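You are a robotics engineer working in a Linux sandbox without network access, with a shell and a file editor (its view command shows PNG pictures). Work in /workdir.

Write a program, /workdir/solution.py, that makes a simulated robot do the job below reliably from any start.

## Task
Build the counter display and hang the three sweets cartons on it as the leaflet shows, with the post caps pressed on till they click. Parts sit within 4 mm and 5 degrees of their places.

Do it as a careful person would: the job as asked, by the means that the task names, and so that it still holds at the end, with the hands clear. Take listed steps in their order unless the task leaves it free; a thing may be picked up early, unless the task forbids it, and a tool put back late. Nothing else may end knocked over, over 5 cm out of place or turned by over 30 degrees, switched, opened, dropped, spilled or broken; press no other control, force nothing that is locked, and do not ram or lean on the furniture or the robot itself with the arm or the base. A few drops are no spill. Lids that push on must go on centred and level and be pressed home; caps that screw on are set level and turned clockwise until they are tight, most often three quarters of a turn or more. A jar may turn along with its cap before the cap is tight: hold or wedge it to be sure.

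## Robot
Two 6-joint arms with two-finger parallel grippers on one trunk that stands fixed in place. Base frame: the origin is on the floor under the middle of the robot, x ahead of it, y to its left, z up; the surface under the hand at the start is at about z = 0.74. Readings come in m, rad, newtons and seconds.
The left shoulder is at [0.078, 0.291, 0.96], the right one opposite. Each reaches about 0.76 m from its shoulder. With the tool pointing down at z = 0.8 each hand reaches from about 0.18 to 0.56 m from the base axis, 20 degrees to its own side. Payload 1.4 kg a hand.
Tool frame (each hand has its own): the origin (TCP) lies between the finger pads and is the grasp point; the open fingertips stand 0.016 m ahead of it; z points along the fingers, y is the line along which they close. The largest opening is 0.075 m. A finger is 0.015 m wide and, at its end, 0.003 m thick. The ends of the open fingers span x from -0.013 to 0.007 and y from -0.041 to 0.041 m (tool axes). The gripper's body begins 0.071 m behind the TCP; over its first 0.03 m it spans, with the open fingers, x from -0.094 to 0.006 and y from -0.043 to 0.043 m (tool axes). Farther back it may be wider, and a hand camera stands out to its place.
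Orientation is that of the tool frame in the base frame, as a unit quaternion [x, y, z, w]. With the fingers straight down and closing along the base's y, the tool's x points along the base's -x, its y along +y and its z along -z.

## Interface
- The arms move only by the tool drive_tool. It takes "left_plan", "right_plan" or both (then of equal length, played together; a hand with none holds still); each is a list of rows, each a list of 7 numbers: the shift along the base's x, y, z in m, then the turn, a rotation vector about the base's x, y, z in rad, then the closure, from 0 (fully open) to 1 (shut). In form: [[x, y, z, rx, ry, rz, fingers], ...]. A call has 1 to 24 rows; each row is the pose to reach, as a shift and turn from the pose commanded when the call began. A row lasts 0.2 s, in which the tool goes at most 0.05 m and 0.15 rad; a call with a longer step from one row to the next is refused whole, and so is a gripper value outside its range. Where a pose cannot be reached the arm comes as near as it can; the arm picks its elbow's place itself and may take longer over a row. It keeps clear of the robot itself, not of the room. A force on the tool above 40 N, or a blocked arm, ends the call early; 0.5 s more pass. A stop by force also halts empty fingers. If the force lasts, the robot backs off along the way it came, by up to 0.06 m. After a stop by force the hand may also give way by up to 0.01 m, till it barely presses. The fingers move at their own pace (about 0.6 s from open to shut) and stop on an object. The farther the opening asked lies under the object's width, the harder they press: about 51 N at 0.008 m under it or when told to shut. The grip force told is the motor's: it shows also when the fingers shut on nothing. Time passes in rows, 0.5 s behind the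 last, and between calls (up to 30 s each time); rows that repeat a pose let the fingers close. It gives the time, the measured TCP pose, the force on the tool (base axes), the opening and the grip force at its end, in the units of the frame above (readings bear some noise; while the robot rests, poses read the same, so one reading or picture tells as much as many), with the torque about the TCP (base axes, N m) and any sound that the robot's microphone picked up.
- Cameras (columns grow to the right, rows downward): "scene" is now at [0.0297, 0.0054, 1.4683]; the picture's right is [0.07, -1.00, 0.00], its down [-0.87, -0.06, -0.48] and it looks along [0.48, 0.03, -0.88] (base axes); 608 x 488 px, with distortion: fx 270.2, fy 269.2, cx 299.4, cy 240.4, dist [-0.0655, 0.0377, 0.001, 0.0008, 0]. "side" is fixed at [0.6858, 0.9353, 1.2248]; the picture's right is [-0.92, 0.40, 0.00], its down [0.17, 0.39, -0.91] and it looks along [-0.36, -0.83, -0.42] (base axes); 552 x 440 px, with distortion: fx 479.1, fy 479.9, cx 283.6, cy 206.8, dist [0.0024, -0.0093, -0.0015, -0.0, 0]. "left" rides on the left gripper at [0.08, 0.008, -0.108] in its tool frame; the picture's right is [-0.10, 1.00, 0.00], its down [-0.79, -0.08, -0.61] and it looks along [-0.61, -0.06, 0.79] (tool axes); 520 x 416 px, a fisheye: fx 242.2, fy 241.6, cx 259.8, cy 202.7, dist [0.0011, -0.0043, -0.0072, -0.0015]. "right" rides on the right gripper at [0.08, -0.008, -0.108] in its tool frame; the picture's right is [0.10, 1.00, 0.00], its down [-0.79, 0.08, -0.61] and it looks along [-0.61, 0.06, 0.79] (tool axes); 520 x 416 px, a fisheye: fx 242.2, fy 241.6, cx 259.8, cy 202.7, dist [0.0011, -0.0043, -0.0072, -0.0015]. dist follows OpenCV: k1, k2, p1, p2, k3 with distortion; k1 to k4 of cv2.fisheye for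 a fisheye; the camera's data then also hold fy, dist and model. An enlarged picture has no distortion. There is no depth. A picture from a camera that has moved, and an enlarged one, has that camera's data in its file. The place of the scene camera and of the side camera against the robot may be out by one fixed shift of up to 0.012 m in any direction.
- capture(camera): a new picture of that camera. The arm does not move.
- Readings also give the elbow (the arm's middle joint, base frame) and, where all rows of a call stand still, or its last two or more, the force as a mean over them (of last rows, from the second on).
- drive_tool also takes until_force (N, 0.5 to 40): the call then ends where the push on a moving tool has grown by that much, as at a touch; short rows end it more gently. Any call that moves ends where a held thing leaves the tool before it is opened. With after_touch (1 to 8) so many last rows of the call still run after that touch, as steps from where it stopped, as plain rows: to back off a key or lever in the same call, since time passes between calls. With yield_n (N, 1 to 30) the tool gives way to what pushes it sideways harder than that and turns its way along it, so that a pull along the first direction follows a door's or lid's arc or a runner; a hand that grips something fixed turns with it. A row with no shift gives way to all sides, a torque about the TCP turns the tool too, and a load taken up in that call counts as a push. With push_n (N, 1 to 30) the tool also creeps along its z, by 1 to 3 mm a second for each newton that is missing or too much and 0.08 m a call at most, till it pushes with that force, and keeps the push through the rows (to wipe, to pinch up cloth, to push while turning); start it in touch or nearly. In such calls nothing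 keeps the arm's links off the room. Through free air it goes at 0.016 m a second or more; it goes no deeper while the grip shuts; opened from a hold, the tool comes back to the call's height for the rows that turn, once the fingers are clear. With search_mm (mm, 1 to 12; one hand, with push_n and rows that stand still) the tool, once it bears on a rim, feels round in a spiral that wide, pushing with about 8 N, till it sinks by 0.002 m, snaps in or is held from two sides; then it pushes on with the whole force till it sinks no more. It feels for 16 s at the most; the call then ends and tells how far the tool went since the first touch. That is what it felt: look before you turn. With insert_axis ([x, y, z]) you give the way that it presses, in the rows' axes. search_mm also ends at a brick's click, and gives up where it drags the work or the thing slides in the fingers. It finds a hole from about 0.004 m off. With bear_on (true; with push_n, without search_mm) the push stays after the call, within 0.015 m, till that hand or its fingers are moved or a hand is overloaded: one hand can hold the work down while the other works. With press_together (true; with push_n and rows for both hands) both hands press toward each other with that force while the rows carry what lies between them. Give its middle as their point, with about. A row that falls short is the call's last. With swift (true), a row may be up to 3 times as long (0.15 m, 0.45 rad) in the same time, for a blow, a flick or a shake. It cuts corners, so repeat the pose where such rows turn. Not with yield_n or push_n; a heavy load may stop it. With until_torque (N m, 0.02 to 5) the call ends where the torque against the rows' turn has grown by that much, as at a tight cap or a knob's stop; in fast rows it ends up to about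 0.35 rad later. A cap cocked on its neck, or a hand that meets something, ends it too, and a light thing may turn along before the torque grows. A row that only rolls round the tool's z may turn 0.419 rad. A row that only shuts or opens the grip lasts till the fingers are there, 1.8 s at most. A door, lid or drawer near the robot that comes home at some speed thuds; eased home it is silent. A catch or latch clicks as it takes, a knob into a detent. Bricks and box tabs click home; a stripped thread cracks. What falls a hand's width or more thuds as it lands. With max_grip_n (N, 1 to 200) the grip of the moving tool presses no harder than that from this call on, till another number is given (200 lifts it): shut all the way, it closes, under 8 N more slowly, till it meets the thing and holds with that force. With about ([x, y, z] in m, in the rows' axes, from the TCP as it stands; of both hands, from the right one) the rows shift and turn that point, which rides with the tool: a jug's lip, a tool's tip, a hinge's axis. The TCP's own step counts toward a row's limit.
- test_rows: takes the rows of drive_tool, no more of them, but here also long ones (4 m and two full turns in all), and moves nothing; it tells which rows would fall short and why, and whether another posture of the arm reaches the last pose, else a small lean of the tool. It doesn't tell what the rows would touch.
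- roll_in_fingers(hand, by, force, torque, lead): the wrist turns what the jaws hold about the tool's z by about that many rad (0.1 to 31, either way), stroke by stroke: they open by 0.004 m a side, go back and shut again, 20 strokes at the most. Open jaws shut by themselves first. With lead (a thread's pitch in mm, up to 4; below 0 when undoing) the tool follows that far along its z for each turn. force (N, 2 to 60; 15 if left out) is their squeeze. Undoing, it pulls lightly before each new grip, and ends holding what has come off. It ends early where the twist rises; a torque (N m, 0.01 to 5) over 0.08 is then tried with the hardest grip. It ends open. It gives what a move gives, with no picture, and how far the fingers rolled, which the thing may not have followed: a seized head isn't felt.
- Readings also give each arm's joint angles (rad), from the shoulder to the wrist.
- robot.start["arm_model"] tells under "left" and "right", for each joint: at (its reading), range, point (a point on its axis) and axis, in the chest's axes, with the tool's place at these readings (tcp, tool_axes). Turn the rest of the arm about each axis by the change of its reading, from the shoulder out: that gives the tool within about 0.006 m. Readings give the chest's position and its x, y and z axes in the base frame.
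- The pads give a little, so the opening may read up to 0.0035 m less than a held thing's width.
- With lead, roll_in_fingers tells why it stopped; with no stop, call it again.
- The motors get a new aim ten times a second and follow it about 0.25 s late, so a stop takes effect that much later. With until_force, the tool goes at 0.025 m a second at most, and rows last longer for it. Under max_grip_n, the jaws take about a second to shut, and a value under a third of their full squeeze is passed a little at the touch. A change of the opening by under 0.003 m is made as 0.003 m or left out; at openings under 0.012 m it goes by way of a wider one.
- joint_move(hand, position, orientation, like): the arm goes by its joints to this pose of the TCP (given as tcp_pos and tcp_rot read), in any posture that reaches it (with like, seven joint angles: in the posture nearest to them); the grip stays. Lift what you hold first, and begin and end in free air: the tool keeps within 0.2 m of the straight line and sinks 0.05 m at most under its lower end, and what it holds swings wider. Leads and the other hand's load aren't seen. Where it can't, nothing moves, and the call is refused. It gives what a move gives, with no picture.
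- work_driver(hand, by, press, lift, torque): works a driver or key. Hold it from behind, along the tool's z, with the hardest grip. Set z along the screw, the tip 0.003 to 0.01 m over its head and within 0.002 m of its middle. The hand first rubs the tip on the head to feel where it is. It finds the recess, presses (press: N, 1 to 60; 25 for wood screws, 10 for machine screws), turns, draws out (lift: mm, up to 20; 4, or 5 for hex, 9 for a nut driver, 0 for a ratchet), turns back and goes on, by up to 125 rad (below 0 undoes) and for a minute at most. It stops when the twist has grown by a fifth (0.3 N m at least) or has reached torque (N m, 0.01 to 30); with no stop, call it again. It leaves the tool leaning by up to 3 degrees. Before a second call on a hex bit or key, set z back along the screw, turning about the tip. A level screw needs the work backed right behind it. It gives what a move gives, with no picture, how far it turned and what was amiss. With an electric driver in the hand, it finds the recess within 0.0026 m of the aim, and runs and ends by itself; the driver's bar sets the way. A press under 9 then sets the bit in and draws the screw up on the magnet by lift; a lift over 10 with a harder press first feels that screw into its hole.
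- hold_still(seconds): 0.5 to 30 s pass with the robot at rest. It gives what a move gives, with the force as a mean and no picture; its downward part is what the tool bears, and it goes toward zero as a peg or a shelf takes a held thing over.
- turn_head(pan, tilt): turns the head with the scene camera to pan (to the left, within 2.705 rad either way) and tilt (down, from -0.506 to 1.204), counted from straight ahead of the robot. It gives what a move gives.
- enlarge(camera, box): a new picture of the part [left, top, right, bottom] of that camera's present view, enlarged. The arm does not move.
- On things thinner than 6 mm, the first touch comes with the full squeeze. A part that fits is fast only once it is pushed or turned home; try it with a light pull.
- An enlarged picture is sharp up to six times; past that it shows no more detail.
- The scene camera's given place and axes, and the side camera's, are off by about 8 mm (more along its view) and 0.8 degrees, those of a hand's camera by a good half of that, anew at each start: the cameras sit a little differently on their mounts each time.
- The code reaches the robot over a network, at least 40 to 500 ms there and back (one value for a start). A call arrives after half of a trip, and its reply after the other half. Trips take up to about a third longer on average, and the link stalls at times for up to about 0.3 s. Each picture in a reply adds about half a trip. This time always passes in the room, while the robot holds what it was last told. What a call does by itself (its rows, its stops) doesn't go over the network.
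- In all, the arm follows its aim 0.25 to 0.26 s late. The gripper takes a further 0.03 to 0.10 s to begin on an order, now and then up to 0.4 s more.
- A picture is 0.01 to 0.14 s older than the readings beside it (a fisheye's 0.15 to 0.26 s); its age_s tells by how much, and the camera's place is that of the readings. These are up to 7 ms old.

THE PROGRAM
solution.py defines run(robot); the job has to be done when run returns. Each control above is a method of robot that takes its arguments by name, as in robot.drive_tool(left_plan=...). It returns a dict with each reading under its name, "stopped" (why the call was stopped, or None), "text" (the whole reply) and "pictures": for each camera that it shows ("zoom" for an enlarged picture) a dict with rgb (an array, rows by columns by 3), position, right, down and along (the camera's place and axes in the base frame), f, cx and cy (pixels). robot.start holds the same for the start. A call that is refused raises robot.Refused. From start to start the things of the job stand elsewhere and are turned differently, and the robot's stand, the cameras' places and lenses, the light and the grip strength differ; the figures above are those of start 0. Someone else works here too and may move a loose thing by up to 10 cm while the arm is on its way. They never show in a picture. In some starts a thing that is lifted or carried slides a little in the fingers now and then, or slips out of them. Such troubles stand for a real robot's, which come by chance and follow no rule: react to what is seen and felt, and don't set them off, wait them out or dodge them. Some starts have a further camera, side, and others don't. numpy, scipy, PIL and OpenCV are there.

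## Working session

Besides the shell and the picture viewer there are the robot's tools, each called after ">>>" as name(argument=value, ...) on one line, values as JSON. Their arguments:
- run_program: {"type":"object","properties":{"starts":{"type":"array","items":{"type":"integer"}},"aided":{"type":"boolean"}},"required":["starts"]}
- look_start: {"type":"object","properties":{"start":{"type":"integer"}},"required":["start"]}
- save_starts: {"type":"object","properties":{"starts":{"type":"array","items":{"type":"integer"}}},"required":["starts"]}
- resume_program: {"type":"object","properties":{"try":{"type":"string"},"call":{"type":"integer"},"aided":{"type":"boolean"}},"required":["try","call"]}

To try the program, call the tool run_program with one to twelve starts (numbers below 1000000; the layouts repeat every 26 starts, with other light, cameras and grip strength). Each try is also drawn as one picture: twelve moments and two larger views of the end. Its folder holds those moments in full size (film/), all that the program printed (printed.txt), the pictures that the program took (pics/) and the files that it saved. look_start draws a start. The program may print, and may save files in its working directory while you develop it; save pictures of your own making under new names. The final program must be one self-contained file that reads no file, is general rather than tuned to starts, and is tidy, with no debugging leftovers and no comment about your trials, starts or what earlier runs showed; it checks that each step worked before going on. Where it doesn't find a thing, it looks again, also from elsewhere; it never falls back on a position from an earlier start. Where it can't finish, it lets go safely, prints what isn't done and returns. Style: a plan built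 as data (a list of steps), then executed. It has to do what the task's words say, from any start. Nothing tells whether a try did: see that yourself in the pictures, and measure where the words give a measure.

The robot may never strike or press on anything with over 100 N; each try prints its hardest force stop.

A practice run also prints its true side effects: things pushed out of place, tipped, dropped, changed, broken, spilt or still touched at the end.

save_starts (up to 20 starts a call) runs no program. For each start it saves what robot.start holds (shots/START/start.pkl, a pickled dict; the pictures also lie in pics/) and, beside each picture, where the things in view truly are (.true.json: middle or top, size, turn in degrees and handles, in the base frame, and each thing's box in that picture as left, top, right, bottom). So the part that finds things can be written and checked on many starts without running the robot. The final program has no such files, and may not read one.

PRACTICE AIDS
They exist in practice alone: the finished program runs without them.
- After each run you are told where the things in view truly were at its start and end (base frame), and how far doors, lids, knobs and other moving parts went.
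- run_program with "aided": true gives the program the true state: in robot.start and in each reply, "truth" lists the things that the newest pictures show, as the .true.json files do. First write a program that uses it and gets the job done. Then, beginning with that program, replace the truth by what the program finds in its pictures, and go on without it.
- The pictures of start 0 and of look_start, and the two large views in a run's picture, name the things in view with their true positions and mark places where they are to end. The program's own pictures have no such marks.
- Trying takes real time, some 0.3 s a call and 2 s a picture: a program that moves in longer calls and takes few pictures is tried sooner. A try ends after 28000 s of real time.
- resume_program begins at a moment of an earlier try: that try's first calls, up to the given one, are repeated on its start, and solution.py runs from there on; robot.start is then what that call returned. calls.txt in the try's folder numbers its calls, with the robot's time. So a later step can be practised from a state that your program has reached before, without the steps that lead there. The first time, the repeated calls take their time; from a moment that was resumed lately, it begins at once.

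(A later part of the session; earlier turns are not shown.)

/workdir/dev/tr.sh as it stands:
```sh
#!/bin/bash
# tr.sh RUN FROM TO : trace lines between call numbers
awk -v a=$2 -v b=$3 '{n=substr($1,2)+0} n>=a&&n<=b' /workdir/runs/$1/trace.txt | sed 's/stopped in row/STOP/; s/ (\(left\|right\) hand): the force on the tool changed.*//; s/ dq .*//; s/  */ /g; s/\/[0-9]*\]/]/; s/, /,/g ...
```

View /tmp/a.png

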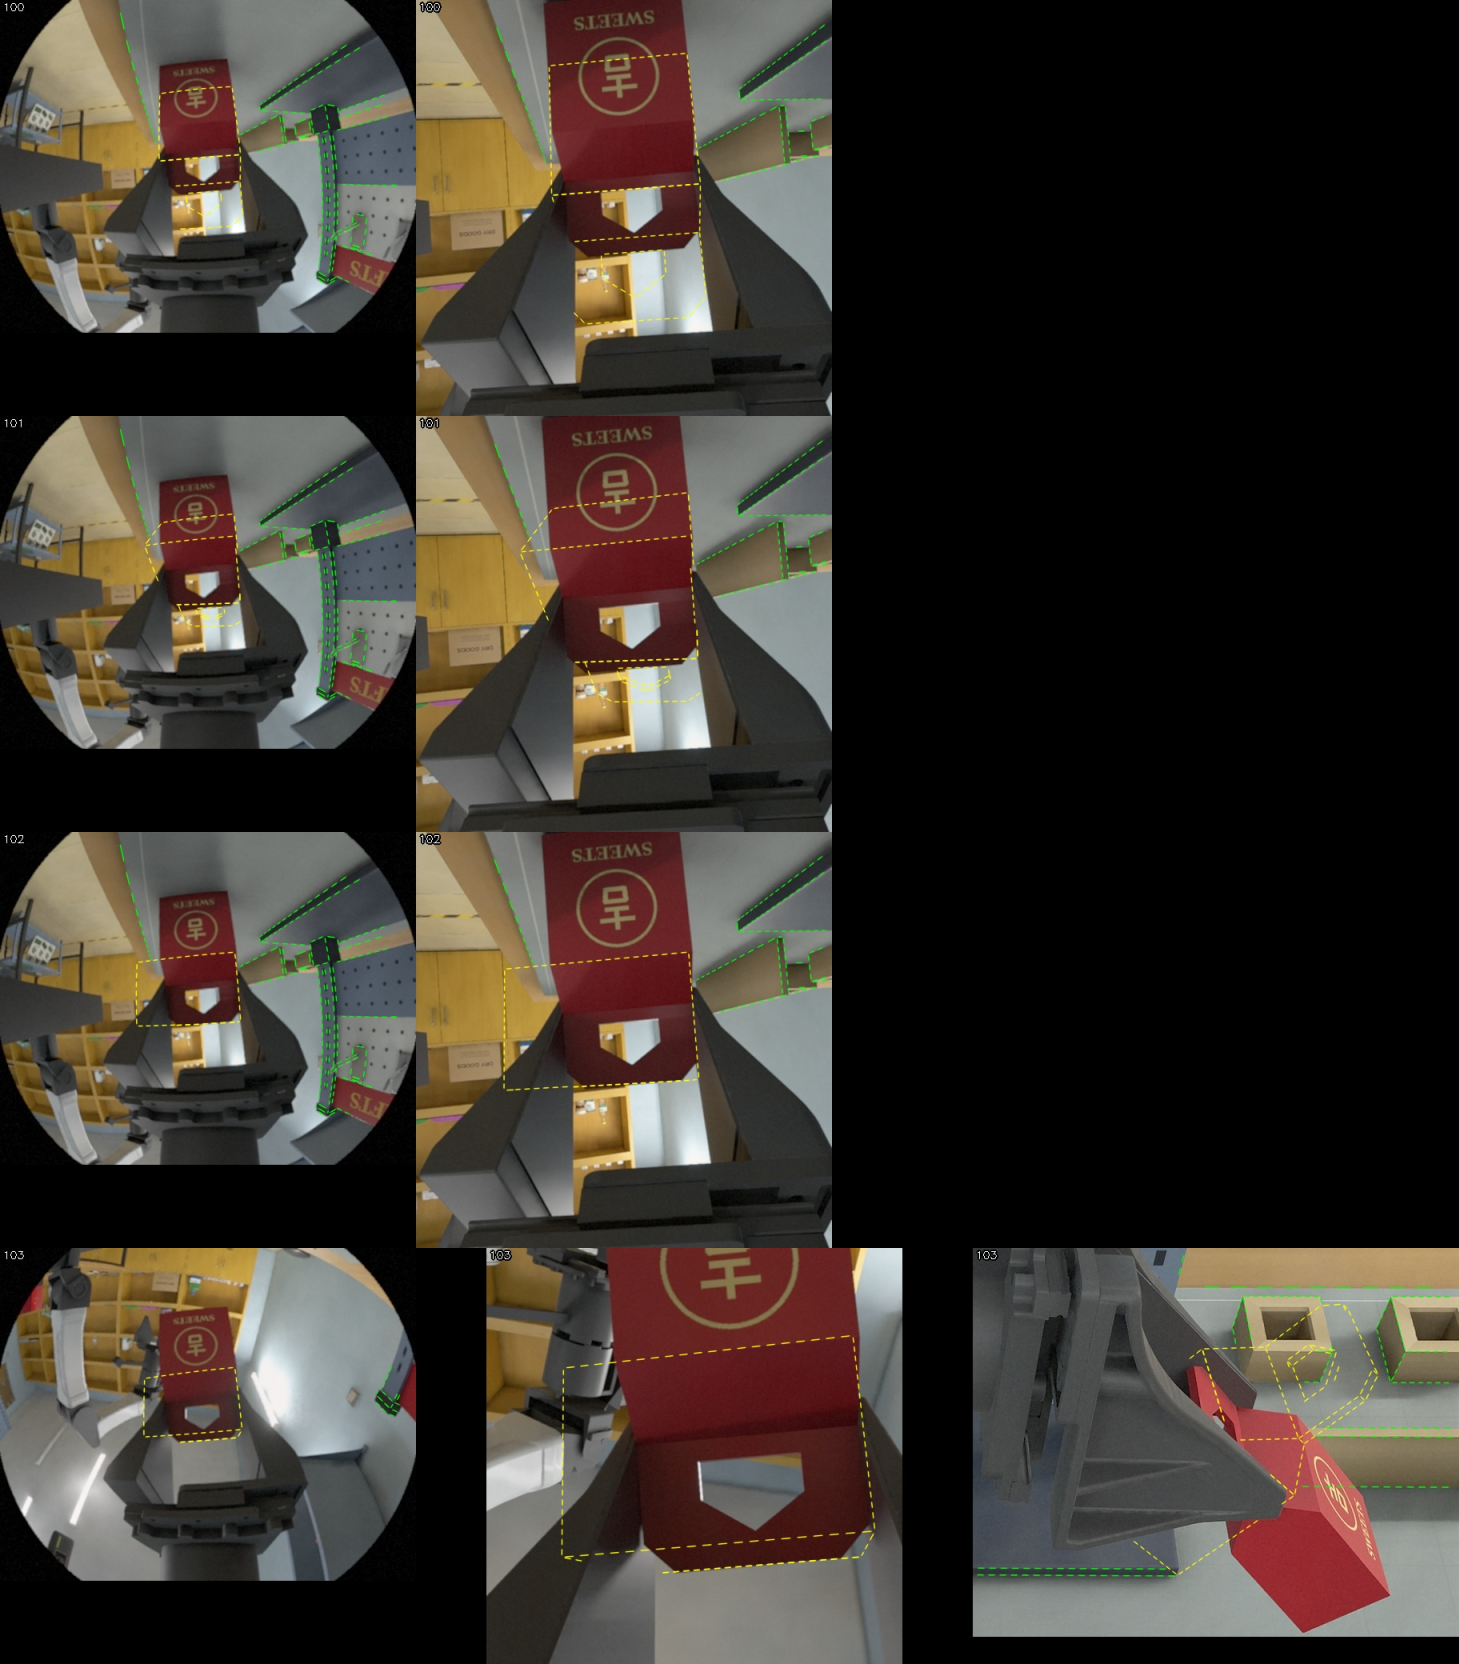

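```bash
cd /workdir; cat src/e_finding.py
```

```text
from d_vision import *  # DEV


# ---------------------------------------------------------------- finding loose things

# How much a pixel has a colour, from its log ratios red/green and blue/green and its log brightness, all against the mat's.
# The foot has the hue of the blue parts, so their brightness is taken against the foot's.
COLOURS = {
    "red": lambda r, b, light: ramp(r, 0.65, 0.85) * ramp(b, -0.75, -0.55),
    "pink": lambda r, b, light: ramp(r, 0.22, 0.34) * ramp(r, 1.1, 0.85) * ramp(b, -0.08, 0.02),
    "yellow": lambda r, b, light: ramp(-b, 0.45, 0.6) * ramp(-b / r.clip(0.1), 2.05, 2.45),
    "blue": lambda r, b, light: ramp(b - r, 0.1, 0.2) * ramp(light, 0.2, 0.4),
    "black": lambda r, b, light: np.max([ramp(light, -0.3, -0.7) * ramp(np.abs(r), 0.25, 0.15) * ramp(b, -0.3, -0.15),
                                         ramp(light, -1, -1.3) * ramp(r, 0.65, 0.5),
                                         0.5 * ramp(b, 0.015, 0.035) * ramp(np.abs(r - 0.04), 0.06, 0.04)], axis=0),
    "white": lambda r, b, light: np.maximum(ramp(light, 0.2, 0.35), dotted(light)) * ramp(np.hypot(r, b), 0.2, 0.1),
}
VIVID = ("red", "yellow", "pink")
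DULL = [SHAPES[kind] for kind in ("foot", "post", "plain", "notched")]


def dotted(light):
    """The areas of a picture that are set with small dark spots, as a pegboard is."""
    def disk(radius, thickness=-1):
        return cv2.circle(np.zeros((2 * radius + 1,) * 2, np.uint8), (radius, radius), radius, 1, thickness)

    dots = np.uint8(cv2.erode(light, disk(7, 1)) - light > 0.2)
    return cv2.erode(cv2.dilate(dots, disk(24)), disk(15))


def on_foot(P, margin=0.0):
    return (np.abs(P[..., :2]) < FOOT.corners[:, :2].max(0) + margin).all(-1)


def colour_tells(part, P):
    """Whether a part at P stands out by its colour. Bare metal mirrors what is round it, and the foot is black."""
    return part.colour in COLOURS and not (part.colour == "black" and on_foot(P, -0.01))


def find_foot(pic):
    """The kit's rough pose, from the one dark rectangle of the foot's size that has lighter mat all round."""
    x, y = np.meshgrid(np.arange(150, 850, 5), np.arange(-550, 550, 5), indexing="ij")
    uv = pic.project(apply(inv(pic.told), np.stack([x, y, np.full_like(x, MAT_Z + 5)], -1) * MM)).astype(np.float32)
    light = np.log(cv2.remap(pic.smooth, uv, None, cv2.INTER_LINEAR, borderMode=cv2.BORDER_REPLICATE)[..., 1])
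    found = []
    for yaw in range(-20, 21, 4):
        u, v = rot(Z, -yaw * DEG)[:2, :2] @ np.mgrid[-150:151:5, -210:211:5].reshape(2, -1)
        beyond = np.maximum(np.abs(u) - 65, np.abs(v) - 150).reshape(61, 85)
        inner, outer = (-20 < beyond) & (beyond < 0), (0 < beyond) & (beyond < 20)
        contrast = cv2.filter2D(light, -1, outer / outer.sum() - inner / inner.sum())
        found.append((contrast.max(), x.flat[contrast.argmax()], y.flat[contrast.argmax()], yaw))
    _, x, y, yaw = max(found)
    return at(x, y, MAT_Z) @ turn(Z, yaw)


def sharp_slopes(picture):
    """How the colours change across and down a picture, without the soft slopes of shadows."""
    fine = picture - cv2.GaussianBlur(picture, (0, 0), 3)
    return [cv2.Sobel(fine, -1, *order) / 4 for order in ((1, 0), (0, 1))]


class View:
    """A picture with its camera's true pose, the arms' bodies at that time, and its colours against the mat's."""

    def __init__(self, pic, camera, arms, mat):
        self.pic, self.camera, self.eye, self.arms = pic, camera, camera[:3, 3], arms
        level = np.log(cv2.GaussianBlur(pic.rgb.astype(np.float32), (0, 0), 0.9) * 100 / mat + 3) - np.log(103)
        self.colours = level[..., 0] - level[..., 1], level[..., 2] - level[..., 1], level[..., 1].copy()

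    def mask(self, colour):
        red, blue, light = self.colours
        if colour == "blue":
            P = np.mgrid[-55:56:10, -140:141:10, 10:11].reshape(3, -1).T * MM
            P = P[self.clear(P, [])]
            light = light - (np.percentile(self.sample(light, P), 35) if len(P) > 30 else -1)
        return COLOURS[colour](red, blue, light).astype(np.float32)

    def sample(self, image, P):
        u, v = self.pic.project(apply(inv(self.camera), P)).round().clip(0, self.pic.size - 1).astype(int).T
        return image[v, u]

    def clear(self, P, bodies):
        """Which points are in the picture with nothing before them."""
        return self.pic.shows(apply(inv(self.camera), P)) & ~hidden(P, self.eye, planes_of(bodies + self.arms))

    def ground(self, uv, z):
        rays = self.pic.rays(uv) @ self.camera[:3, :3].T
        return self.eye + rays * (z - self.eye[2]) / np.minimum(rays[:, 2:], -0.05)

    def floor(self, uv, foot=True):
        """Where the rays of pixels come just above the mat, or above the foot if that counts as floor."""
        high = self.ground(uv, 0.014)
        return np.where(foot & on_foot(high, -3 * MM)[:, None], high, self.ground(uv, 0.003))

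    def covered(self, P, bodies, margin=1.5 * MM):
        return hidden(P, self.eye, planes_of(bodies), -margin) | hidden(P, self.eye, planes_of(self.arms), -8 * MM)

    def gloom(self):
        """Which pixels lie in dark areas that are too broad for a cap, such as the robot's trunk or the ground."""
        def distance(inside):
            return cv2.distanceTransform(inside.astype(np.uint8), cv2.DIST_L2, 5) * pixel

        uv = (np.mgrid[:24, :24].T.reshape(-1, 2) + 0.5) * self.pic.size / 24
        pixel = cv2.resize(self.grain(self.ground(uv, 0)).reshape(24, 24).astype(np.float32) / 2, self.pic.size.tolist())
        return distance(distance(self.mask("black") > 0.6) < 21 * MM) < 23 * MM

    def plain(self, uv, bodies):
        """Which pixels look at floor on or by the mat where no known body, nor the mat's border, makes edges."""
        P, low, high = self.floor(uv), *np.array([MAT_X, MAT_Y]).T * MM
        beyond = np.maximum(low - P[:, :2], P[:, :2] - high).max(1)
        plain = (beyond < 0.06) & (np.abs(beyond + 4 * MM) > 12 * MM) & self.pic.shows(apply(inv(self.camera), P))
        plain[plain] = ~self.covered(P[plain], bodies, 3 * MM)
        return plain

    def grain(self, P):
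        """The width of two pixels at these points."""
        return 2 * norm(P - self.eye, axis=1) / self.pic.focal[0]

    def colour_spots(self, part, bodies):
        """The patches of the part's colour that no known body explains: how well their size fits, and their middles."""
        mask = ((self.mask(part.colour) > 0.6) & ~(self.gloom if part.colour == "black" else np.False_))[::2, ::2]
        if not mask.any():
            return []
        P = self.floor(np.argwhere(mask)[:, ::-1] * 2, part.colour != "black")
        rim = 5 * MM if part.colour == "black" else 0       # leaves out the strips of shadow
        low, high = np.array([TABLE_X, TABLE_Y]).T * MM
        keep = ((P[:, :2] > low) & (P[:, :2] < high)).all(1) & self.pic.shows(apply(inv(self.camera), P))
        keep &= cv2.distanceTransform(mask.astype(np.uint8), cv2.DIST_L2, 3)[mask] * self.grain(P) > rim
        keep[keep] = ~self.covered(P[keep], bodies)
        mask[mask] = keep
        _, _, stats, middles = cv2.connectedComponentsWithStats(cv2.morphologyEx(mask.astype(np.uint8), cv2.MORPH_OPEN, np.ones((2, 2))))
        if len(middles) < 2:
            return []
        size = np.sort(np.ptp(part.shape.corners, axis=0))
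        P = self.ground(2 * middles[1:], size[0] / 2)
        share = stats[1:, 4] * self.grain(P) ** 2 / np.prod(size[1:] - 1.5 * rim)
        return [(min(s, 1 / s), p) for s, p in zip(share, P) if 0.12 < s < 5]

    def edge_spots(self, part, bodies):
        """The clusters of crossing edges that no known body explains: how well their amount fits, and their middles."""
        across, down = (slope.mean(2) for slope in sharp_slopes(self.pic.smooth))
        noise = cv2.medianBlur(np.uint8(np.hypot(across, down).clip(0, 0.6) * 400), 21) / 400
        edges = cv2.Canny(*np.int16(100 * np.array([across, down]) / np.maximum(1, 11 * noise)), 20, 40, L2gradient=True) > 0
        if edges.any():
            edges[edges] = self.plain(np.argwhere(edges)[:, ::-1], bodies)
        if not edges.any():
            return []
        P, heading, found = self.floor(np.argwhere(edges)[:, ::-1]), np.exp(2j * np.arctan2(down, across)[edges]), []
        length, centres = self.grain(P).clip(0, 3 * MM) / 2, P[::max(8, len(P) // 1000)]

        def near(centre):
            return (norm(P - centre, axis=1) < 0.9 * part.shape.radius) * length

        share = np.array([w.sum() - abs(w @ heading) for w in map(near, centres)]) / part.shape.radius / 3
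        for k in np.argsort(-share)[:(share > 0.15).sum()]:
            middle = np.average(P, 0, near(centres[k]))
            if not colour_tells(part, middle) and all(norm(middle - other) > part.shape.radius for _, other in found):
                found.append((np.tanh(share[k]), middle))
        return found

    def aimed(self, middle, radius, n):
        """A small straight view of a place: the projection into it, its points at that distance, and their pixels."""
        along = unit(middle - self.eye)
        right = unit(np.cross(self.camera[:3, 1], along))
        frame, distance = pose(self.eye, np.array([right, np.cross(along, right), along]).T), norm(middle - self.eye)
        focal = n / 2 * distance / radius
        v, u = (np.mgrid[:n, :n].reshape(2, -1) - (n - 1) / 2) / focal
        P = apply(frame, np.c_[u, v, np.ones(n * n)] * distance)
        uv = self.pic.project(apply(inv(self.camera), P)).astype(np.float32).reshape(n, n, 2)
        return np.array([[focal, 0, (n - 1) / 2], [0, focal, (n - 1) / 2], [0, 0, 1]]) @ inv(frame)[:3], P, uv

    def patch(self, part, middle, bodies):
        """The projection into a small view of a place, and how each pixel's colour speaks for the part being there."""
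        n = 56 if part.shape.radius < 0.1 else 96
        projection, P, uv = self.aimed(middle, 1.7 * part.shape.radius, n)
        vote = 2 * cv2.remap(self.mask(part.colour), uv, None, cv2.INTER_LINEAR).ravel() - 1
        floor = self.floor(uv, part.colour != "black")
        front = np.where(P[:, 2:] > floor[:, 2:], P, floor)
        alike = self.covered(floor, [body for body in bodies if part.colour not in VIVID or body[0] not in DULL])
        if part.colour == "black":
            alike |= self.sample(self.gloom, P)
        valid = self.pic.shows(apply(inv(self.camera), P)) & ~self.covered(front, bodies) & ~((vote > -0.4) & alike)
        return projection, (vote * valid).reshape(n, n)


def mat_colour(pic, camera, bodies):
    P = np.stack(np.meshgrid(np.linspace(*MAT_X, 14)[1:-1], np.linspace(*MAT_Y, 30)[1:-1], 1), -1).reshape(-1, 3) * MM
    P = P[pic.shows(apply(inv(camera), P)) & ~hidden(P, camera[:3, 3], planes_of(bodies))]
    u, v = pic.project(apply(inv(camera), P)).round().astype(int).T
    return np.median(pic.rgb[v, u], axis=0) if len(P) >= 15 else None


@functools.cache
def stable_turns(shape):
    """The turns that lay a shape on each face that it can rest on."""
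    hull, turns, done = ConvexHull(shape.corners), [], []
    middle = shape.points.mean(0)
    for plane in hull.equations:
        foot = middle - (plane @ np.append(middle, 1)) * plane[:3]
        if (hull.equations @ np.append(foot, 1)).max() < 1e-6 and all(plane[:3] @ d < 0.999 for d in done):
            done.append(plane[:3])
            turns.append(Rotation.align_vectors([-Z], [plane[:3]])[0].as_matrix())
    return np.array(turns)


def outlines(shape, M, size):
    """Masks of the shape as each of the projections M draws it."""
    masks = np.zeros((len(M), *size), np.uint8)
    for hull in shape.hulls:
        corners = np.swapaxes(M[..., :3] @ hull.T + M[..., 3:], 1, 2)
        for mask, uv in zip(masks, np.ascontiguousarray(16 * corners[..., :2] / corners[..., 2:], np.int32)):
            cv2.fillConvexPoly(mask, cv2.convexHull(uv), 1, cv2.LINE_8, 4)
    return masks


def unrest(shape, xy, R, level):
    """How much higher, as a share of its size, a shape lies when turned by R than when level: it would fall back."""
    return apply(dropped(shape, xy, R) - dropped(shape, xy, level), shape.centre)[:, 2].clip(0) / shape.radius


class ColourMap:
    """The patches of a part's colour round a spot, in several views."""

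    def __init__(self, shape, middle, patches):
        self.shape, self.middle, self.patches = shape, middle, patches

    def votes(self, T):
        """For each pose, how much of the colour its outline takes in, less what it covers wrongly."""
        total = sum((outlines(self.shape, projection @ T, vote.shape) * vote).sum((1, 2)) for projection, vote in self.patches)
        return total / (1 + sum(vote.clip(0).sum() for _, vote in self.patches))

    def vote(self, T):
        return self.votes(T[None])[0]

    def poses(self):
        """The resting poses whose outlines fit best, a few for each face, with their votes."""
        shape, rng, found = self.shape, np.random.default_rng(4), []
        for face in stable_turns(shape):
            x = np.r_[self.middle[:2], 0, 0, 0] + rng.normal(size=(120, 5)) * [0.3 * shape.radius, 0.3 * shape.radius, 10, 0, 0]
            for k, spread in enumerate((1, 0.7, 0.45, 0.3, 0.2, 0)):
                level = rot(Z, x[:, 2]) @ face
                R = Rotation.from_rotvec(x[:, 3:] @ np.eye(2, 3)).as_matrix() @ level
                T = dropped(shape, x[:, :2], R)
                votes = self.votes(T) - 0.12 * norm(x[:, 3:], axis=1) - unrest(shape, x[:, :2], R, level)
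                order = np.argsort(-votes)
                if k == 2 and found and votes.max() < max(v for v, _ in found) - 0.25:
                    break
                best = order[np.unique((x[order, 2] % (2 * np.pi) // (np.pi / 4)).astype(int), return_index=True)[1]]
                best = best[np.argsort(-votes[best])][:(8, 6, 4, 4, 4, 4)[k]]
                result = list(zip(votes[best], T[best]))
                noise = rng.normal(size=(60, 5)) * [0.15 * shape.radius, 0.15 * shape.radius, 0.3, 0.3, 0.3] * spread
                noise[::2, 3:] = 0
                x = np.vstack([x[best], np.resize(x[best], (60, 5)) + noise])
            found += result
        return sorted(found, key=lambda f: -f[0])


class EdgeMap:
    """The edges round a spot in one view, for twelve headings. If wary, those that other things may make count less."""
    SIZE, SHIFT = 160, 28

    def __init__(self, shape, middle, view, bodies, wary=True):
        self.shape, self.middle, self.view, self.planes = shape, middle, view, planes_of(bodies)
        self.projection, _, uv = view.aimed(middle, 2.4 * shape.radius, self.SIZE)
        across, down = sharp_slopes(cv2.remap(view.pic.smooth, uv, None, cv2.INTER_LINEAR, borderMode=cv2.BORDER_REPLICATE))
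        steps = [norm(down * np.cos(a) - across * np.sin(a), axis=2) for a in np.arange(12) * np.pi / 12]
        steps = [(step - 1.5 * steps[k - 6] - 0.08).clip(0) for k, step in enumerate(steps)]
        support = np.array([cv2.blur(cv2.dilate(step / (step + 0.25), np.ones((3, 3))), (3, 3)) for step in steps])
        if wary:
            support = np.where(view.plain(uv.reshape(-1, 2), bodies).reshape(uv.shape[:2]), support, support.clip(0, 0.25))
        self.shifted = sliding_window_view(np.pad(support, [(0, 0)] + [(self.SHIFT,) * 2] * 2), (2 * self.SHIFT + 1,) * 2, (1, 2))

    def pixels(self, T, points):
        seen = apply(self.projection @ T, points)
        return seen[..., :2] / seen[..., 2:]

    def votes(self, T):
        """How much of the shape's edges is borne out at pose T, and at each shift from there. Edges all one way count less."""
        _, centres, halves = edge_pieces(self.view.pic, self.view.camera, [self.shape], T[None])
        uv = self.pixels(T, centres)
        along = (self.pixels(T, centres + halves) - uv) @ [1, 1j]
        support = self.shifted[((np.angle(along) * 12 / np.pi).round().astype(int) % 12, *uv.round().clip(0, self.SIZE - 1).astype(int).T[::-1])]
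        total, *bias = np.tensordot(np.abs(along) * [np.ones(len(uv)), np.cos(2 * np.angle(along)), np.sin(2 * np.angle(along))], support, 1)
        return (total - 0.4 * np.hypot(*bias)) / (0.85 * np.abs(along).sum() + 20)

    def vote(self, T):
        return self.votes(T)[self.SHIFT, self.SHIFT]

    def poses(self):
        """The resting poses whose edges fit best, with their votes."""
        shape, eye, found = self.shape, self.view.eye, []
        R = (rot(Z, np.arange(0, 360, 8) * DEG)[:, None] @ stable_turns(shape)).reshape(-1, 3, 3)
        for T in dropped(shape, np.tile(self.middle[:2], (len(R), 1)), R):
            votes = self.votes(T)
            if votes.max() > 0.2:
                uv = self.pixels(T, shape.centre) + np.unravel_index(votes.argmax(), votes.shape)[::-1] - self.SHIFT
                ray = np.linalg.solve(self.projection[:, :3], [*uv, 1])
                for _ in range(2):
                    T = dropped(shape, (eye + ray * (apply(T, shape.centre) - eye)[2] / ray[2])[None, :2], T[:3, :3])[0]
                found += [(votes.max(), T)] * int(gap(shape, T[None], self.planes)[0] > -4 * MM)
        return sorted(found, key=lambda f: -f[0])


def fit_part(part, T, views, bodies, spread):
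    """Fits the part's edges, starting from pose T, with this spread in the kit's axes. Gives the pose and its match."""
    bodies = bodies + views[-1].arms
    shapes, poses = [part.shape] + [shape.bare() for shape, _ in bodies], [place for _, place in bodies]
    centre = pose(apply(T, part.shape.centre))

    def place(x):
        return [v.camera for v in views], np.array([centre @ twist(x) @ inv(centre) @ T] + poses)

    fit = fit_edges([v.pic for v in views], shapes, place, np.diag(spread**2), slack=0.0005)
    return place(fit.x)[1][0], fit.quality(0)


def levelled(shape, R):
    """The turn nearest to R in which the shape rests on a face."""
    downs = -stable_turns(shape)[:, 2] @ R.T
    return Rotation.align_vectors([-Z], [downs[downs[:, 2].argmin()]])[0].as_matrix() @ R


def best_views(views, middle, merit):
    """Up to three views of a spot from different places, those with most merit and detail."""
    views = [v for v in views if v.pic.shows(apply(inv(v.camera), middle[None]))[0]]
    views.sort(key=lambda v: -merit(v) * np.sqrt(v.pic.focal[0] / norm(v.eye - middle)))
    return [v for k, v in enumerate(views) if all(norm(v.eye - other.eye) > 0.03 for other in views[:k])][:3]


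def confirm(part, T, views, bodies):
    """How well the pictures agree with the part being at about pose T (nan if they don't show it), and its pose there."""
    P = apply(T, part.shape.points)
    shown = {v: v.clear(P, bodies) for v in views}
    views = best_views([v for v in views if shown[v].mean() > 0.25], P.mean(0), lambda v: shown[v].sum())
    if not views:
        return np.nan, T
    T, match = fit_part(part, T, views, bodies, sigmas(2.5, 2))
    tint = 1
    if part.colour in VIVID:
        tint = np.concatenate([v.sample(v.mask(part.colour), apply(T, part.shape.points[shown[v]])) for v in views]).mean()
    DEBUG.append((1, match, tint, 0, T, views))  # DEV
    return (match - 0.15) * ramp(tint, 0, 0.4), T


def hollowness(T, views, bodies):
    """How strongly the views show a cap's mouth where pose T has it: inside, it is dark, and much darker than its rim."""
    x, y = np.mgrid[-11.7:12:0.78, -13.7:14:0.783].reshape(2, -1)
    outer, inner = np.maximum(np.abs(x), np.abs(y) - 2), np.minimum(np.abs(x), np.abs(y) - 2)
    P, found = apply(T, np.c_[x, y, 0 * x] * MM), []
    for view in best_views(views, T[:3, 3], lambda view: view.clear(P, bodies).mean() ** 4):
        facing, clear = -T[:3, 2] @ unit(view.eye - T[:3, 3]), view.clear(P, bodies)
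        if facing > 0.25 and clear.mean() > 0.8 and view.grain(P)[0] < 1.4 * MM:
            light = view.sample(view.colours[2], P)
            rim, dark = np.percentile(light[clear & (outer > 10.6) & (inner < 9.5)], 30), np.percentile(light[clear & (outer < 9.5)], 15)
            found.append(np.clip(rim - 2 * dark - 2.7, -0.5 if facing > 0.9 else -1, 1))
    return sum(found)


def lettering(T, views, bodies):
    """Where the sign's face is red, on a grid, if the sign is at pose T; nan where no view shows it. Both faces read alike."""
    y, z = np.mgrid[-100:101:2.5, 5:46:2.5].reshape(2, -1)
    total, weight = np.zeros((2, len(y)))
    for view in views:
        facing = unit(apply(inv(T), view.eye))[0]
        P = apply(T, np.c_[np.sign(facing) * np.c_[3 + 0 * y, y], z] * MM)
        detail = view.clear(P, bodies) * (abs(facing) / view.grain(P)) ** 2 * (view.grain(P) < 0.02 * abs(facing))
        total, weight = total + detail * view.sample(view.mask("red"), P), weight + detail
    return total / np.where(weight > 0, weight, np.nan)


def likeness(a, b):
    both = np.isfinite(a + b)
    return np.corrcoef(a[both], b[both])[0, 1] if both.sum() > 200 and a[both].std() * b[both].std() > 0 else 0


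def slot_shift(T, views, bodies):
    """The shift by whole slots with which a post lies farther along than pose T has it. Its edges hardly tell."""
    most = 4
    heights = FIRST_SLOT + SLOT_PITCH * np.arange(-most, SLOTS + most)
    seen = np.zeros(len(heights))
    for view in views:
        eye = apply(inv(T), view.eye)
        P = apply(T, np.array([(10 * np.sign(eye[0]), y, z) for z in heights for y in (-6.5, 0, 6.5)]) * MM)
        left, slot, right = view.sample(view.colours[2], P).reshape(-1, 3).T
        face, facing = np.minimum(left, right), abs(eye[0]) / norm(P[1::3] - view.eye, axis=1)
        clear = view.clear(P, bodies).reshape(-1, 3).all(1) & (view.grain(P[1::3]) < 6 * MM * facing)
        dark = clear & (face - slot > 0.35) & (np.abs(left - right) < 0.4)
        if dark.sum() > 1:
            seen += np.where(dark, 1, -1 * (clear & (face - slot < 0.08) & (face > np.median(face[dark]) - 1.3)))
    shifts = np.arange(-most, most + 1)
    return at(z=SLOT_PITCH * shifts[(sliding_window_view(seen, SLOTS).sum(1) - 0.2 * np.abs(shifts)).argmax()])


LOOKS_ALIKE = {"post": turn(Z, 90), "notched": half_turn(Y, 42.5)}


def distinct(part, poses):
    """The best few of the voted poses that differ from one another."""
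    found = []
    for vote, T in poses:
        if vote > max(0.2, poses[0][0] - 0.3) and len(found) < 10 and not any(same_pose(part, T, other, 0.006, 0.4) for other in found):
            found.append(T)
    return found


def identify(part, middle, views, bodies):
    """How well the pictures agree with the part lying at a spot, and its pose there."""
    shape, by_colour = part.shape, colour_tells(part, middle)
    patch = functools.cache(lambda view: view.patch(part, middle, bodies))
    cloud = middle + np.mgrid[-2:3, -2:3, 0:2].reshape(3, -1).T * shape.radius / 3
    views = best_views(views, middle, lambda view: patch(view)[1].clip(0).sum() if by_colour else view.clear(cloud, bodies).sum() ** 2)
    if not views:
        return 0, None
    clues = ColourMap(shape, middle, [patch(view) for view in views]) if by_colour else EdgeMap(shape, middle, views[0], bodies)

    def judge(T, loose):
        T, match = fit_part(part, T, views, bodies, sigmas(2, 6) if loose else sigmas((3, 3, 0.5), (0.7, 0.7, 6)))
        vote = clues.vote(T)
        level = levelled(shape, T[:3, :3])
        wobble = unrest(shape, apply(T, shape.centre)[None, :2], T[:3, :3], level)[0]
        tilted = norm(level[2] - T[2, :3]) * shape.radius > 2.5 * MM
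        same_face = part.pose is not None and max((T @ same)[2, :3] @ part.pose[2, :3] for same in SAME[part.kind]) > 0.8
        odds = ((0.9 if tilted else 0.75) if loose else 1) * (1.25 if same_face else 1) * max(1 - 2 * wobble, 0.5)
        DEBUG.append((odds * match * np.sqrt(max(vote, 0)), match, vote, (wobble, 0.9 if loose else 1), T, views))  # DEV
        return odds * match**2 * np.sqrt(max(vote, 0)), match * vote, T

    def best_from(starts):
        flat = [judge(dropped(shape, apply(T, shape.centre)[None, :2], levelled(shape, T[:3, :3]))[0], False) for T in starts]
        tilted = sorted((judge(T, True) for T in starts), key=lambda f: -f[0])
        return max([(0, 0, None), *flat, *tilted, *(judge(T, True) for *_, T in tilted[:2])], key=lambda f: f[0])

    best = best_from(distinct(part, clues.poses()) + ([] if part.pose is None else [part.pose]))
    if by_colour and part.colour == "black" and 0.1 < best[1] < 0.35:       # shadows may have misled
        edges = EdgeMap(shape, apply(best[2], shape.centre), views[0], bodies, wary=False)
        best = max(best, best_from(distinct(part, edges.poses())), key=lambda f: f[0])
    if part.kind in LOOKS_ALIKE and best[1]:
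        best = max(best, best_from([best[2] @ LOOKS_ALIKE[part.kind]]), key=lambda f: f[0])
    _, score, T = best
    return score, T @ slot_shift(T, views, bodies) if score and part.kind == "post" else T


DEBUG = []  # DEV


def search(part, views, bodies):
    """How well the pictures agree with the likeliest pose of a part that may lie anywhere, and that pose."""
    def likeliest(spots, count):
        spots.sort(key=lambda s: -s[0])
        return [p for k, (_, p) in enumerate(spots) if all(norm(p - q) > 0.6 * part.shape.radius for _, q in spots[:k])][:count]

    def middles():
        if part.colour in COLOURS:
            yield from likeliest([s for v in views for s in v.colour_spots(part, bodies)], 8)
        if part.last is not None:
            yield np.append(part.last[:2], 0.01)
        if part.colour in ("metal", "black"):
            yield from likeliest([s for v in views for s in v.edge_spots(part, bodies)], 8 if part.colour == "metal" else 4)

    best = (0, None)
    for middle in middles():
        score, T = identify(part, middle, views, bodies)
        best = max(best, (score * 0.7 ** sum(norm(middle - spot) < part.shape.radius for spot in part.missed), T), key=lambda f: f[0])
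        if best[0] > 0.3:
            break
    return best
```

```bash
cd /workdir; grep -n "notched\|TROUBLE" runs/028_start302/trace.txt | cut -d: -f2- | sed 's/  */ /g; s/, /,/g' | cut -c1-200 | sed -n 1,36p; echo; grep  "hook\|TROUBLE" runs/028_start309/trace.txt | sed 's/  */ /g; s/, /,/g' | grep -v look | cut -c1-170 | tail -32 | head -16
```

```text
[145 225/401] leg notched pegboard 1.3 left at [-2.0,35.0,92.0] z [0.77,0.0,-0.64] w49 -> grooves notched [25.0,0.0,115.0]
[151 238/416] look037 l m0.55/270 cam[0.4 0.3 -0.6 -0.0 0.1 -0.1] | notched q0.55 d[0.1 0.3 -0.3 0.0 -0.3 0.1] ERR[0.1,0.3,0.2] yaw0 tilt 0/0
[157 246/429] look038 l m0.67/484 cam[-0.1 -0.0 0.0 -0.0 0.1 -0.0] | notched q0.63 d[-0.9 1.3 1.4 0.1 0.3 0.5] ERR[-0.1,-0.1,0.6] yaw0 tilt 1/1
[157 246/429] leg notched pegboard 0.4 left at [-1.0,34.0,90.0] z [0.77,-0.01,-0.64] w49 -> grooves notched [25.0,0.0,115.0]
[159 254/438] TROUBLE the notched pegboard slipped out of the left hand 
[170 262/463] found notched pegboard [-93.0,-373.0,51.0] ERR[-141.2,-403.3,-1.0] yaw-81 tilt 81/0 v1.00 m0.08(t1) v0.57 m0.34(t81) v0.50 m0.31(t90)
[171 262/469] gone notched pegboard
[179 262/487] found notched pegboard [-77.0,-376.0,45.0] ERR[-124.7,-406.2,-7.4] yaw-82 tilt 77/0 v1.00 m0.14(t1) v0.56 m0.31(t77) v0.57 m0.31(t78)
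[240 385/675] gone notched pegboard
[249 393/694] found notched pegboard [-97.0,-372.0,53.0] ERR[-145.5,-402.0,1.3] yaw-84 tilt 81/0 v1.00 m0.13(t0) v0.55 m0.37(t81) v0.56 m0.36(t99)
[269 430/755] gone notched pegboard
[278 438/781] found notched pegboard [-96.0,-392.0,3.0] ERR[-144.0,-422.0,-48.9] yaw-84 tilt 91/0 v1.00 m0.13(t0) v0.50 m0.36(t91) v0.55 m0.31(t103)
[301 486/858] gone notched pegboard
[310 494/881] found notched pegboard [-96.0,-375.0,49.0] ERR[-144.0,-405.2,-3.3] yaw-84 tilt 83/0 v1.00 m0.12(t0) v1.00 m0.09(t2) v0.58 m0.35(t83)
[310 494/881] leg notched pegboard 0.6 right at [9.0,-35.0,87.0] z [-0.98,0.0,-0.17] w49 -> grooves notched [25.0,0.0,115.0]
[314 505/897] found notched pegboard None v0.14 m0.18(t179) v0.16 m0.16(t176) v0.18 m0.15(t177)
[314 505/897] TROUBLE the notched pegboard is not where it was 
[323 512/920] found notched pegboard None v1.00 m0.12(t1) v1.00 m0.07(t1) v0.55 m0.30(t91)
[325 524/933] found notched pegboard None v1.00 m0.14(t1) v0.48 m0.41(t82) v1.00 m0.08(t3)
[327 531/949] found notched pegboard None v1.00 m0.15(t1) v1.00 m0.04(t2) v0.28 m0.24(t111)
[329 538/961] found notched pegboard None v1.00 m0.19(t1) v1.00 m0.12(t1) v0.10 m0.11(t91)
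[331 546/979] found notched pegboard None v1.00 m0.19(t1) v1.00 m0.05(t1) v0.10 m0.11(t91)
[334 559/1001] found notched pegboard None v1.00 m0.19(t0) v1.00 m0.05(t1)
[336 567/1021] found notched pegboard None v1.00 m0.19(t0) v1.00 m0.05(t1)
[338 575/1044] found notched pegboard None v1.00 m0.19(t0) v1.00 m0.05(t1)
[340 586/1063] found notched pegboard None v1.00 m0.19(t0) v1.00 m0.05(t1)
[350 598/1092] found notched pegboard [-109.0,-371.0,56.0] ERR[-157.4,-400.8,3.9] yaw-86 tilt 82/0 v1.00 m0.13(t4) v1.00 m0.08(t2) v0.59 m0.39(t82)
[350 598/1092] leg notched pegboard 0.7 right at [9.0,35.0,87.0] z [-0.98,0.0,-0.17] w49 -> grooves notched [25.0,0.0,115.0]
[354 610/1103] found notched pegboard None v0.18 m0.04(t0) v0.23 m0.03(t180) v0.25 m0.03(t7)
[354 610/1103] TROUBLE the notched pegboard is not where it was 
[363 615/1127] found notched pegboard None v1.00 m0.12(t0) v1.00 m0.09(t3) v0.58 m0.34(t81)
[365 628/1141] found notched pegboard None v1.00 m0.14(t0) v1.00 m0.07(t3) v0.40 m0.38(t101)
[367 635/1157] found notched pegboard None v1.00 m0.10(t0) v1.00 m0.04(t1) v0.27 m0.28(t111)
[369 642/1169] found notched pegboard None v1.00 m0.17(t0) v1.00 m0.12(t1) v0.14 m0.21(t79)
[371 651/1190] found notched pegboard None v1.00 m0.17(t0) v1.00 m0.05(t0) v0.14 m0.21(t79)
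[374 665/1209] found notched pegboard None v1.00 m0.16(t0) v1.00 m0.05(t0)

[359 600/1152] found hook None v0.16 m0.40(t68) v0.24 m0.27(t90) v0.14 m0.28(t71)
[359 600/1152] TROUBLE the hook is not where it was 
[368 607/1187] found hook [-270.0,-16.0,21.0] ERR[-267.4,-15.5,-152.3] yaw-1 tilt 66/1 v1.00 m0.19(t0) v1.00 m0.17(t0) v1.00 m0.16(t1)
[369 607/1195] leg hook 2.5 left at [-35.0,0.0,-27.0] z [0.94,0.0,-0.34] w4 -> notch 2 [25.0,-70.0,192.0]
[373 624/1205] found hook None v0.25 m0.30(t10) v0.24 m0.37(t19) v0.24 m0.31(t16)
[373 624/1205] TROUBLE the hook is not where it was 
[382 631/1233] found hook None v1.00 m0.21(t0) v1.00 m0.18(t0) v1.00 m0.17(t1)
[384 643/1255] found hook None v1.00 m0.19(t0) v1.00 m0.18(t1) v1.00 m0.17(t1)
[386 655/1276] found hook None v1.00 m0.17(t1) v1.00 m0.17(t0) v1.00 m0.15(t0)
[388 666/1307] found hook None v1.00 m0.17(t1) v1.00 m0.16(t0) v1.00 m0.16(t0)
[390 680/1337] found hook None v1.00 m0.17(t1) v1.00 m0.16(t0) v1.00 m0.16(t0)
[393 698/1371] found hook None v1.00 m0.22(t0) v1.00 m0.17(t1) v1.00 m0.15(t2)
[395 711/1394] found hook None v1.00 m0.17(t0) v1.00 m0.15(t1) v1.00 m0.14(t1)
[397 723/1417] found hook None v1.00 m0.18(t0) v1.00 m0.15(t1) v1.00 m0.10(t3)
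[399 737/1444] found hook None v1.00 m0.15(t1) v1.00 m0.14(t1) v1.00 m0.13(t1)
[409 753/1477] found hook [-270.0,-15.0,21.0] ERR[-267.3,-15.5,-152.3] yaw-1 tilt 66/1 v1.00 m0.19(t0) v1.00 m0.17(t0) v1.00 m0.16(t1)
```

```bash
cd /workdir; dev/tr.sh 028_start302 157 170 200 | grep -v "MEM" | head -8;  echo; n=$(grep -m1 "hook slipped" runs/028_start309/trace.txt | sed 's/^\[\([0-9]*\).*/\1/'); dev/tr.sh 028_start309 $((n-22)) $((n+1)) 200 | grep -v "MEM" | head -20; ls runs/028_start302/ runs/028_start302/film | tr '\n' ' '; cat dev/raw.py
```

```text
[157 246] look038 l m0.67/484 cam[-0.1 -0.0 0.0 -0.0 0.1 -0.0] | notched q0.63 d[-0.9 1.3 1.4 0.1 0.3 0.5] ERR[-0.1,-0.1,0.6] yaw0 tilt 1/1
[157 246] leg notched pegboard 0.4 left at [-1.0,34.0,90.0] z [0.77,-0.01,-0.64] w49 -> grooves notched [25.0,0.0,115.0]
[158 252] drive left 15 {} F [0.7,-0.3,-0.1] w 0.0 42.6 STOP 12 (left hand): the held thing left the tool; the commanded pose is now the measured one heard: thud
[158 252] miss l 15 [13.5,24.3,4.9] [0.5,-5.1,-4.8]
[159 254] TROUBLE the notched pegboard slipped out of the left hand 
[160 256] drive left 5 {'until_force': 8} F [0.4,0.1,-0.2] w 0.0 43.2 
[160 256] miss l 5 [1.0,0.2,-1.4] [-0.1,-0.1,-0.0]
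[162 262] miss l 19 [-0.1,2.0,2.3] [0.2,0.0,0.3]

[252 341] miss r 2 [0.1,-0.5,-0.2] [0.1,-0.0,0.1]
[253 342] drive right 1 {'max_grip_n': 50.0} F [-1.0,0.6,-0.6] w 0.0122 51.1 
[254 344] miss r 7 [0.1,0.1,0.5] [-0.0,0.3,0.3]
[255 350] miss r 23 [0.4,0.2,-2.3] [-0.4,0.2,-0.0]
[255 350] present hook
[258 350] look056 r m0.56/658 cam[-0.3 0.0 0.1 -0.0 0.0 0.1] | hook q0.57 d[0.0 1.4 -0.6 -0.5 0.0 -0.2] ERR[0.6,-0.7,-1.6] yaw0 tilt 43/43
[258 350] holds 0.61 0.62 [ 0. 0. -0. 0. -0. 0.]
[258 350] leg hook 7.0 right at [0.0,2.0,3.0] z [0.0,-0.17,-0.98] w13 -> air [-32.0,-197.0,347.0]
[259 356] miss r 17 [-0.9,-0.2,2.3] [-0.1,0.7,0.0]
[262 356] look057 r m0.59/324 cam[-0.3 0.2 -1.0 0.2 -0.2 -0.0] | hook q0.63 d[-0.0 -0.2 0.6 0.2 0.5 0.1] ERR[0.3,-2.0,0.4] yaw-1 tilt 68/68
[262 356] holds 0.70 0.69 [-0. -0. 0. -0. 0. -0.]
[264 363] miss l 27 [0.2,0.7,0.1] [0.4,0.2,0.2]
[267 363] look058 l m0.68/153 cam[-0.5 0.9 -0.2 0.1 -0.0 0.1] | hook q0.64 d[0.2 -0.4 -0.1 0.2 0.2 0.1] ERR[0.4,-2.2,0.0] yaw-0 tilt 68/68
[268 367] drive left 7 {'until_force': 12} F [-1.3,-0.1,-0.1] w 0.0166 0.1 
[268 367] miss l 7 [-1.0,-0.6,0.2] [-0.2,-0.1,-0.1]
[269 368] drive left 1 {'max_grip_n': 50.0} F [0.3,-0.3,-0.6] w 0.0026 50.9 
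[271 371] miss r 5 [-0.5,-0.8,2.5] [-0.1,0.0,-0.2]
[272 374] miss r 15 [0.5,0.8,-1.4] [0.3,-0.3,0.3]
[273 379] drive left 22 {} F [0.0,0.9,-1.0] w 0.0 39.1 STOP 22 (left hand): the held thing left the tool; the commanded pose is now the measured one heard: thud
[273 379] miss l 22 [-0.3,-2.0,-1.9] [0.2,-0.3,-0.4]
runs/028_start302/: calls.txt film film.png looks pics printed.txt replies.pkl solution.py state_0.pkl state_1.pkl state_2.pkl state_3.pkl trace.txt  runs/028_start302/film: 00_0s.png 01_38s.png 02_93s.png 03_125s.png 04_173s.png 05_271s.png 06_379s.png 07_523s.png 08_598s.png 09_708s.png 10_857s.png 11_952s.png # raw.py scale gamma RUN:look ... : unmarked pictures of looks
import sys;sys.path[:0]=['/workdir/src']
from g_job import *
import pickle
k,g=float(sys.argv[1]),float(sys.argv[2]);rows=[]
for a in sys.argv[3:]:
    r,n=a.split(':');d=pickle.load(open('/workdir/runs/%s/looks/%03d.pkl'%(r,int(n)),'rb'))
    rows.append(np.hstack([cv2.resize((255*(p.rgb[...,::-1]/255.)**g).astype(np.uint8),(int(520*k),int(416*k)),interpolation=cv2.INTER_AREA) for p in d['pics']]))
w=max(i.shape[1] for i in rows);cv2.imwrite('/tmp/a.png',np.vstack([np.pad(i,((0,0),(0,w-i.shape[1]),(0,0))) for i in rows]))
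```

```bash
cd /workdir/dev; cat st.py; cat t27.py | head -40; cat tracing.py | sed -n 1,200p | cut -c1-200 | grep -n "def \|dump" 
```

```text
import sys,pickle,time;sys.path[:0]=['/workdir/src','/workdir/dev']
from g_job import *
np.set_printoptions(precision=3,suppress=True,linewidth=160)
def state(run,k):
    job=pickle.load(open('/workdir/runs/%s/state_%s.pkl'%(run,k),'rb'))[0]
    if not hasattr(job.world,'failures'): job.world.failures=[]
    job.world.seed=getattr(job.world,'seed',0)
    return job
import glob,json
def replies(run):
    with open('/workdir/runs/%s/replies.pkl'%run,'rb') as f:
        while True:
            try: yield pickle.load(f)
            except EOFError: return
def pics(run,lo,hi):
    """{call: (camera, Picture)}"""
    want={n:p for n,c,a,r,p in replies(run) if p and lo<=n<=hi};out={}
    files=[(f,json.load(open(f))) for f in sorted(glob.glob('/workdir/runs/%s/pics/*.json'%run)) if 'true' not in f]
    for n,p in want.items():
        (cam,d),=p.items()
        m=[f for f,j in files if f.endswith(cam+'.json') and abs(j['f']-d['f'])<.2 and abs(j['cx']-d['cx'])<.2 and np.allclose(j['position'],d['position'],atol=2e-4) and abs(j['age_s']-d['age_s'])<.002]
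        if m: out[n]=cam,Picture(dict(d,rgb=cv2.imread(m[0][:-4]+'png')[...,::-1].copy()))
    return out
import os
from capflip import *
import e_finding
def scene(run,lo,hi,looks):
    V=[]
    for k in looks:
        d=load('/workdir/runs/%s/looks/%03d.pkl'%(run,k));w,v=setup(d);V+=v[:1]
    job=state(run,0);arms=[b for a in w.arms for b in a.bodies(PARKED,OPEN)]
    H=[View(p,job.rig.head,arms,d['mat']['scene']) for c,p in pics(run,lo,hi).values() if c=='zoom']
    return d,w,H,V
def show(part,V,T=None):
    ims=[np.vstack([cv2.resize(v.pic.rgb[...,::-1],(300,240)),cv2.resize(np.dstack([v.mask(part.colour)*255]*3).astype(np.uint8),(300,240))]) for v in V]
    ims+=[0*ims[0]]*(-len(ims)%4);cv2.imwrite('/tmp/a.png',np.vstack([np.hstack(ims[i:i+4]) for i in range(0,len(ims),4)]))
if __name__=='__main__':
    d,w,H,V=scene('024_start224',186,197,[58,60]);part=[p for p in w.parts if p.pose is None][0];print(len(H))
    show(part,H+V);bodies=w.standing()
    for v in H+V: print([(round(s,2),(p*1e3).round().tolist()) for s,p in v.colour_spots(part,bodies)])
    print([(apply(inv(d['K']),t['centre']),t) for t in d['truth'] if t['name']=='grooved post'])
    for views in (H,H+V):
        t=time.time();s,T=search(part,views,bodies);print(s,T is not None and (apply(T,part.shape.centre)*1e3).round(),time.time()-t)
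        for x in sorted(e_finding.DEBUG,key=lambda d:-d[0]*d[1])[:6]: print(np.round(x[:3],2),np.round(x[3],2),(apply(x[4],part.shape.centre)*1e3).round(),x[4][2,:3].round(2))
        e_finding.DEBUG.clear()
5:    def __init__(s): s.n=0;s.k=0;s.t0=time.time();s.truth=[];s.K=None;s.f=None;s.t=0
6:    def say(s,*a):
9:    def call(s,rig,control,args,reply):
13:        with open('replies.pkl','ab') as f: pickle.dump((s.n,control,args,{k:v for k,v in reply.items() if k!='pictures'},{c:{k:v for k,v in d.items() if k!='rgb'} for c,d in reply.get('pictures',{}).
24:    def drove(s,hand,postures,options):
27:    def err(s,part):
35:    def look(s,rig,hand,pics,cameras,shapes,poses,found,fit,doubts,quality):
44:        pickle.dump(dict(pics=light,cameras=cameras,poses=poses,found=found,kinds=[p.kind for p in doubts],doubts=list(doubts.values()),hand=hand.index,read=hand.read,tool=hand.tool,width=hand.reading
46:    def found(s,job,part,score=None,views=()):
54:    def leg(s,job,part,leg):
57:    def save(s,job,name):
59:        pickle.dump((job,s.K,s.n),open('state_%s.pkl'%name,'wb'));job.rig.robot=robot;job.rig.reply=reply;job.eyes.earlier=earlier;s.say('STATE',name,'call',s.n)
60:    def load(s,robot,path):
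```

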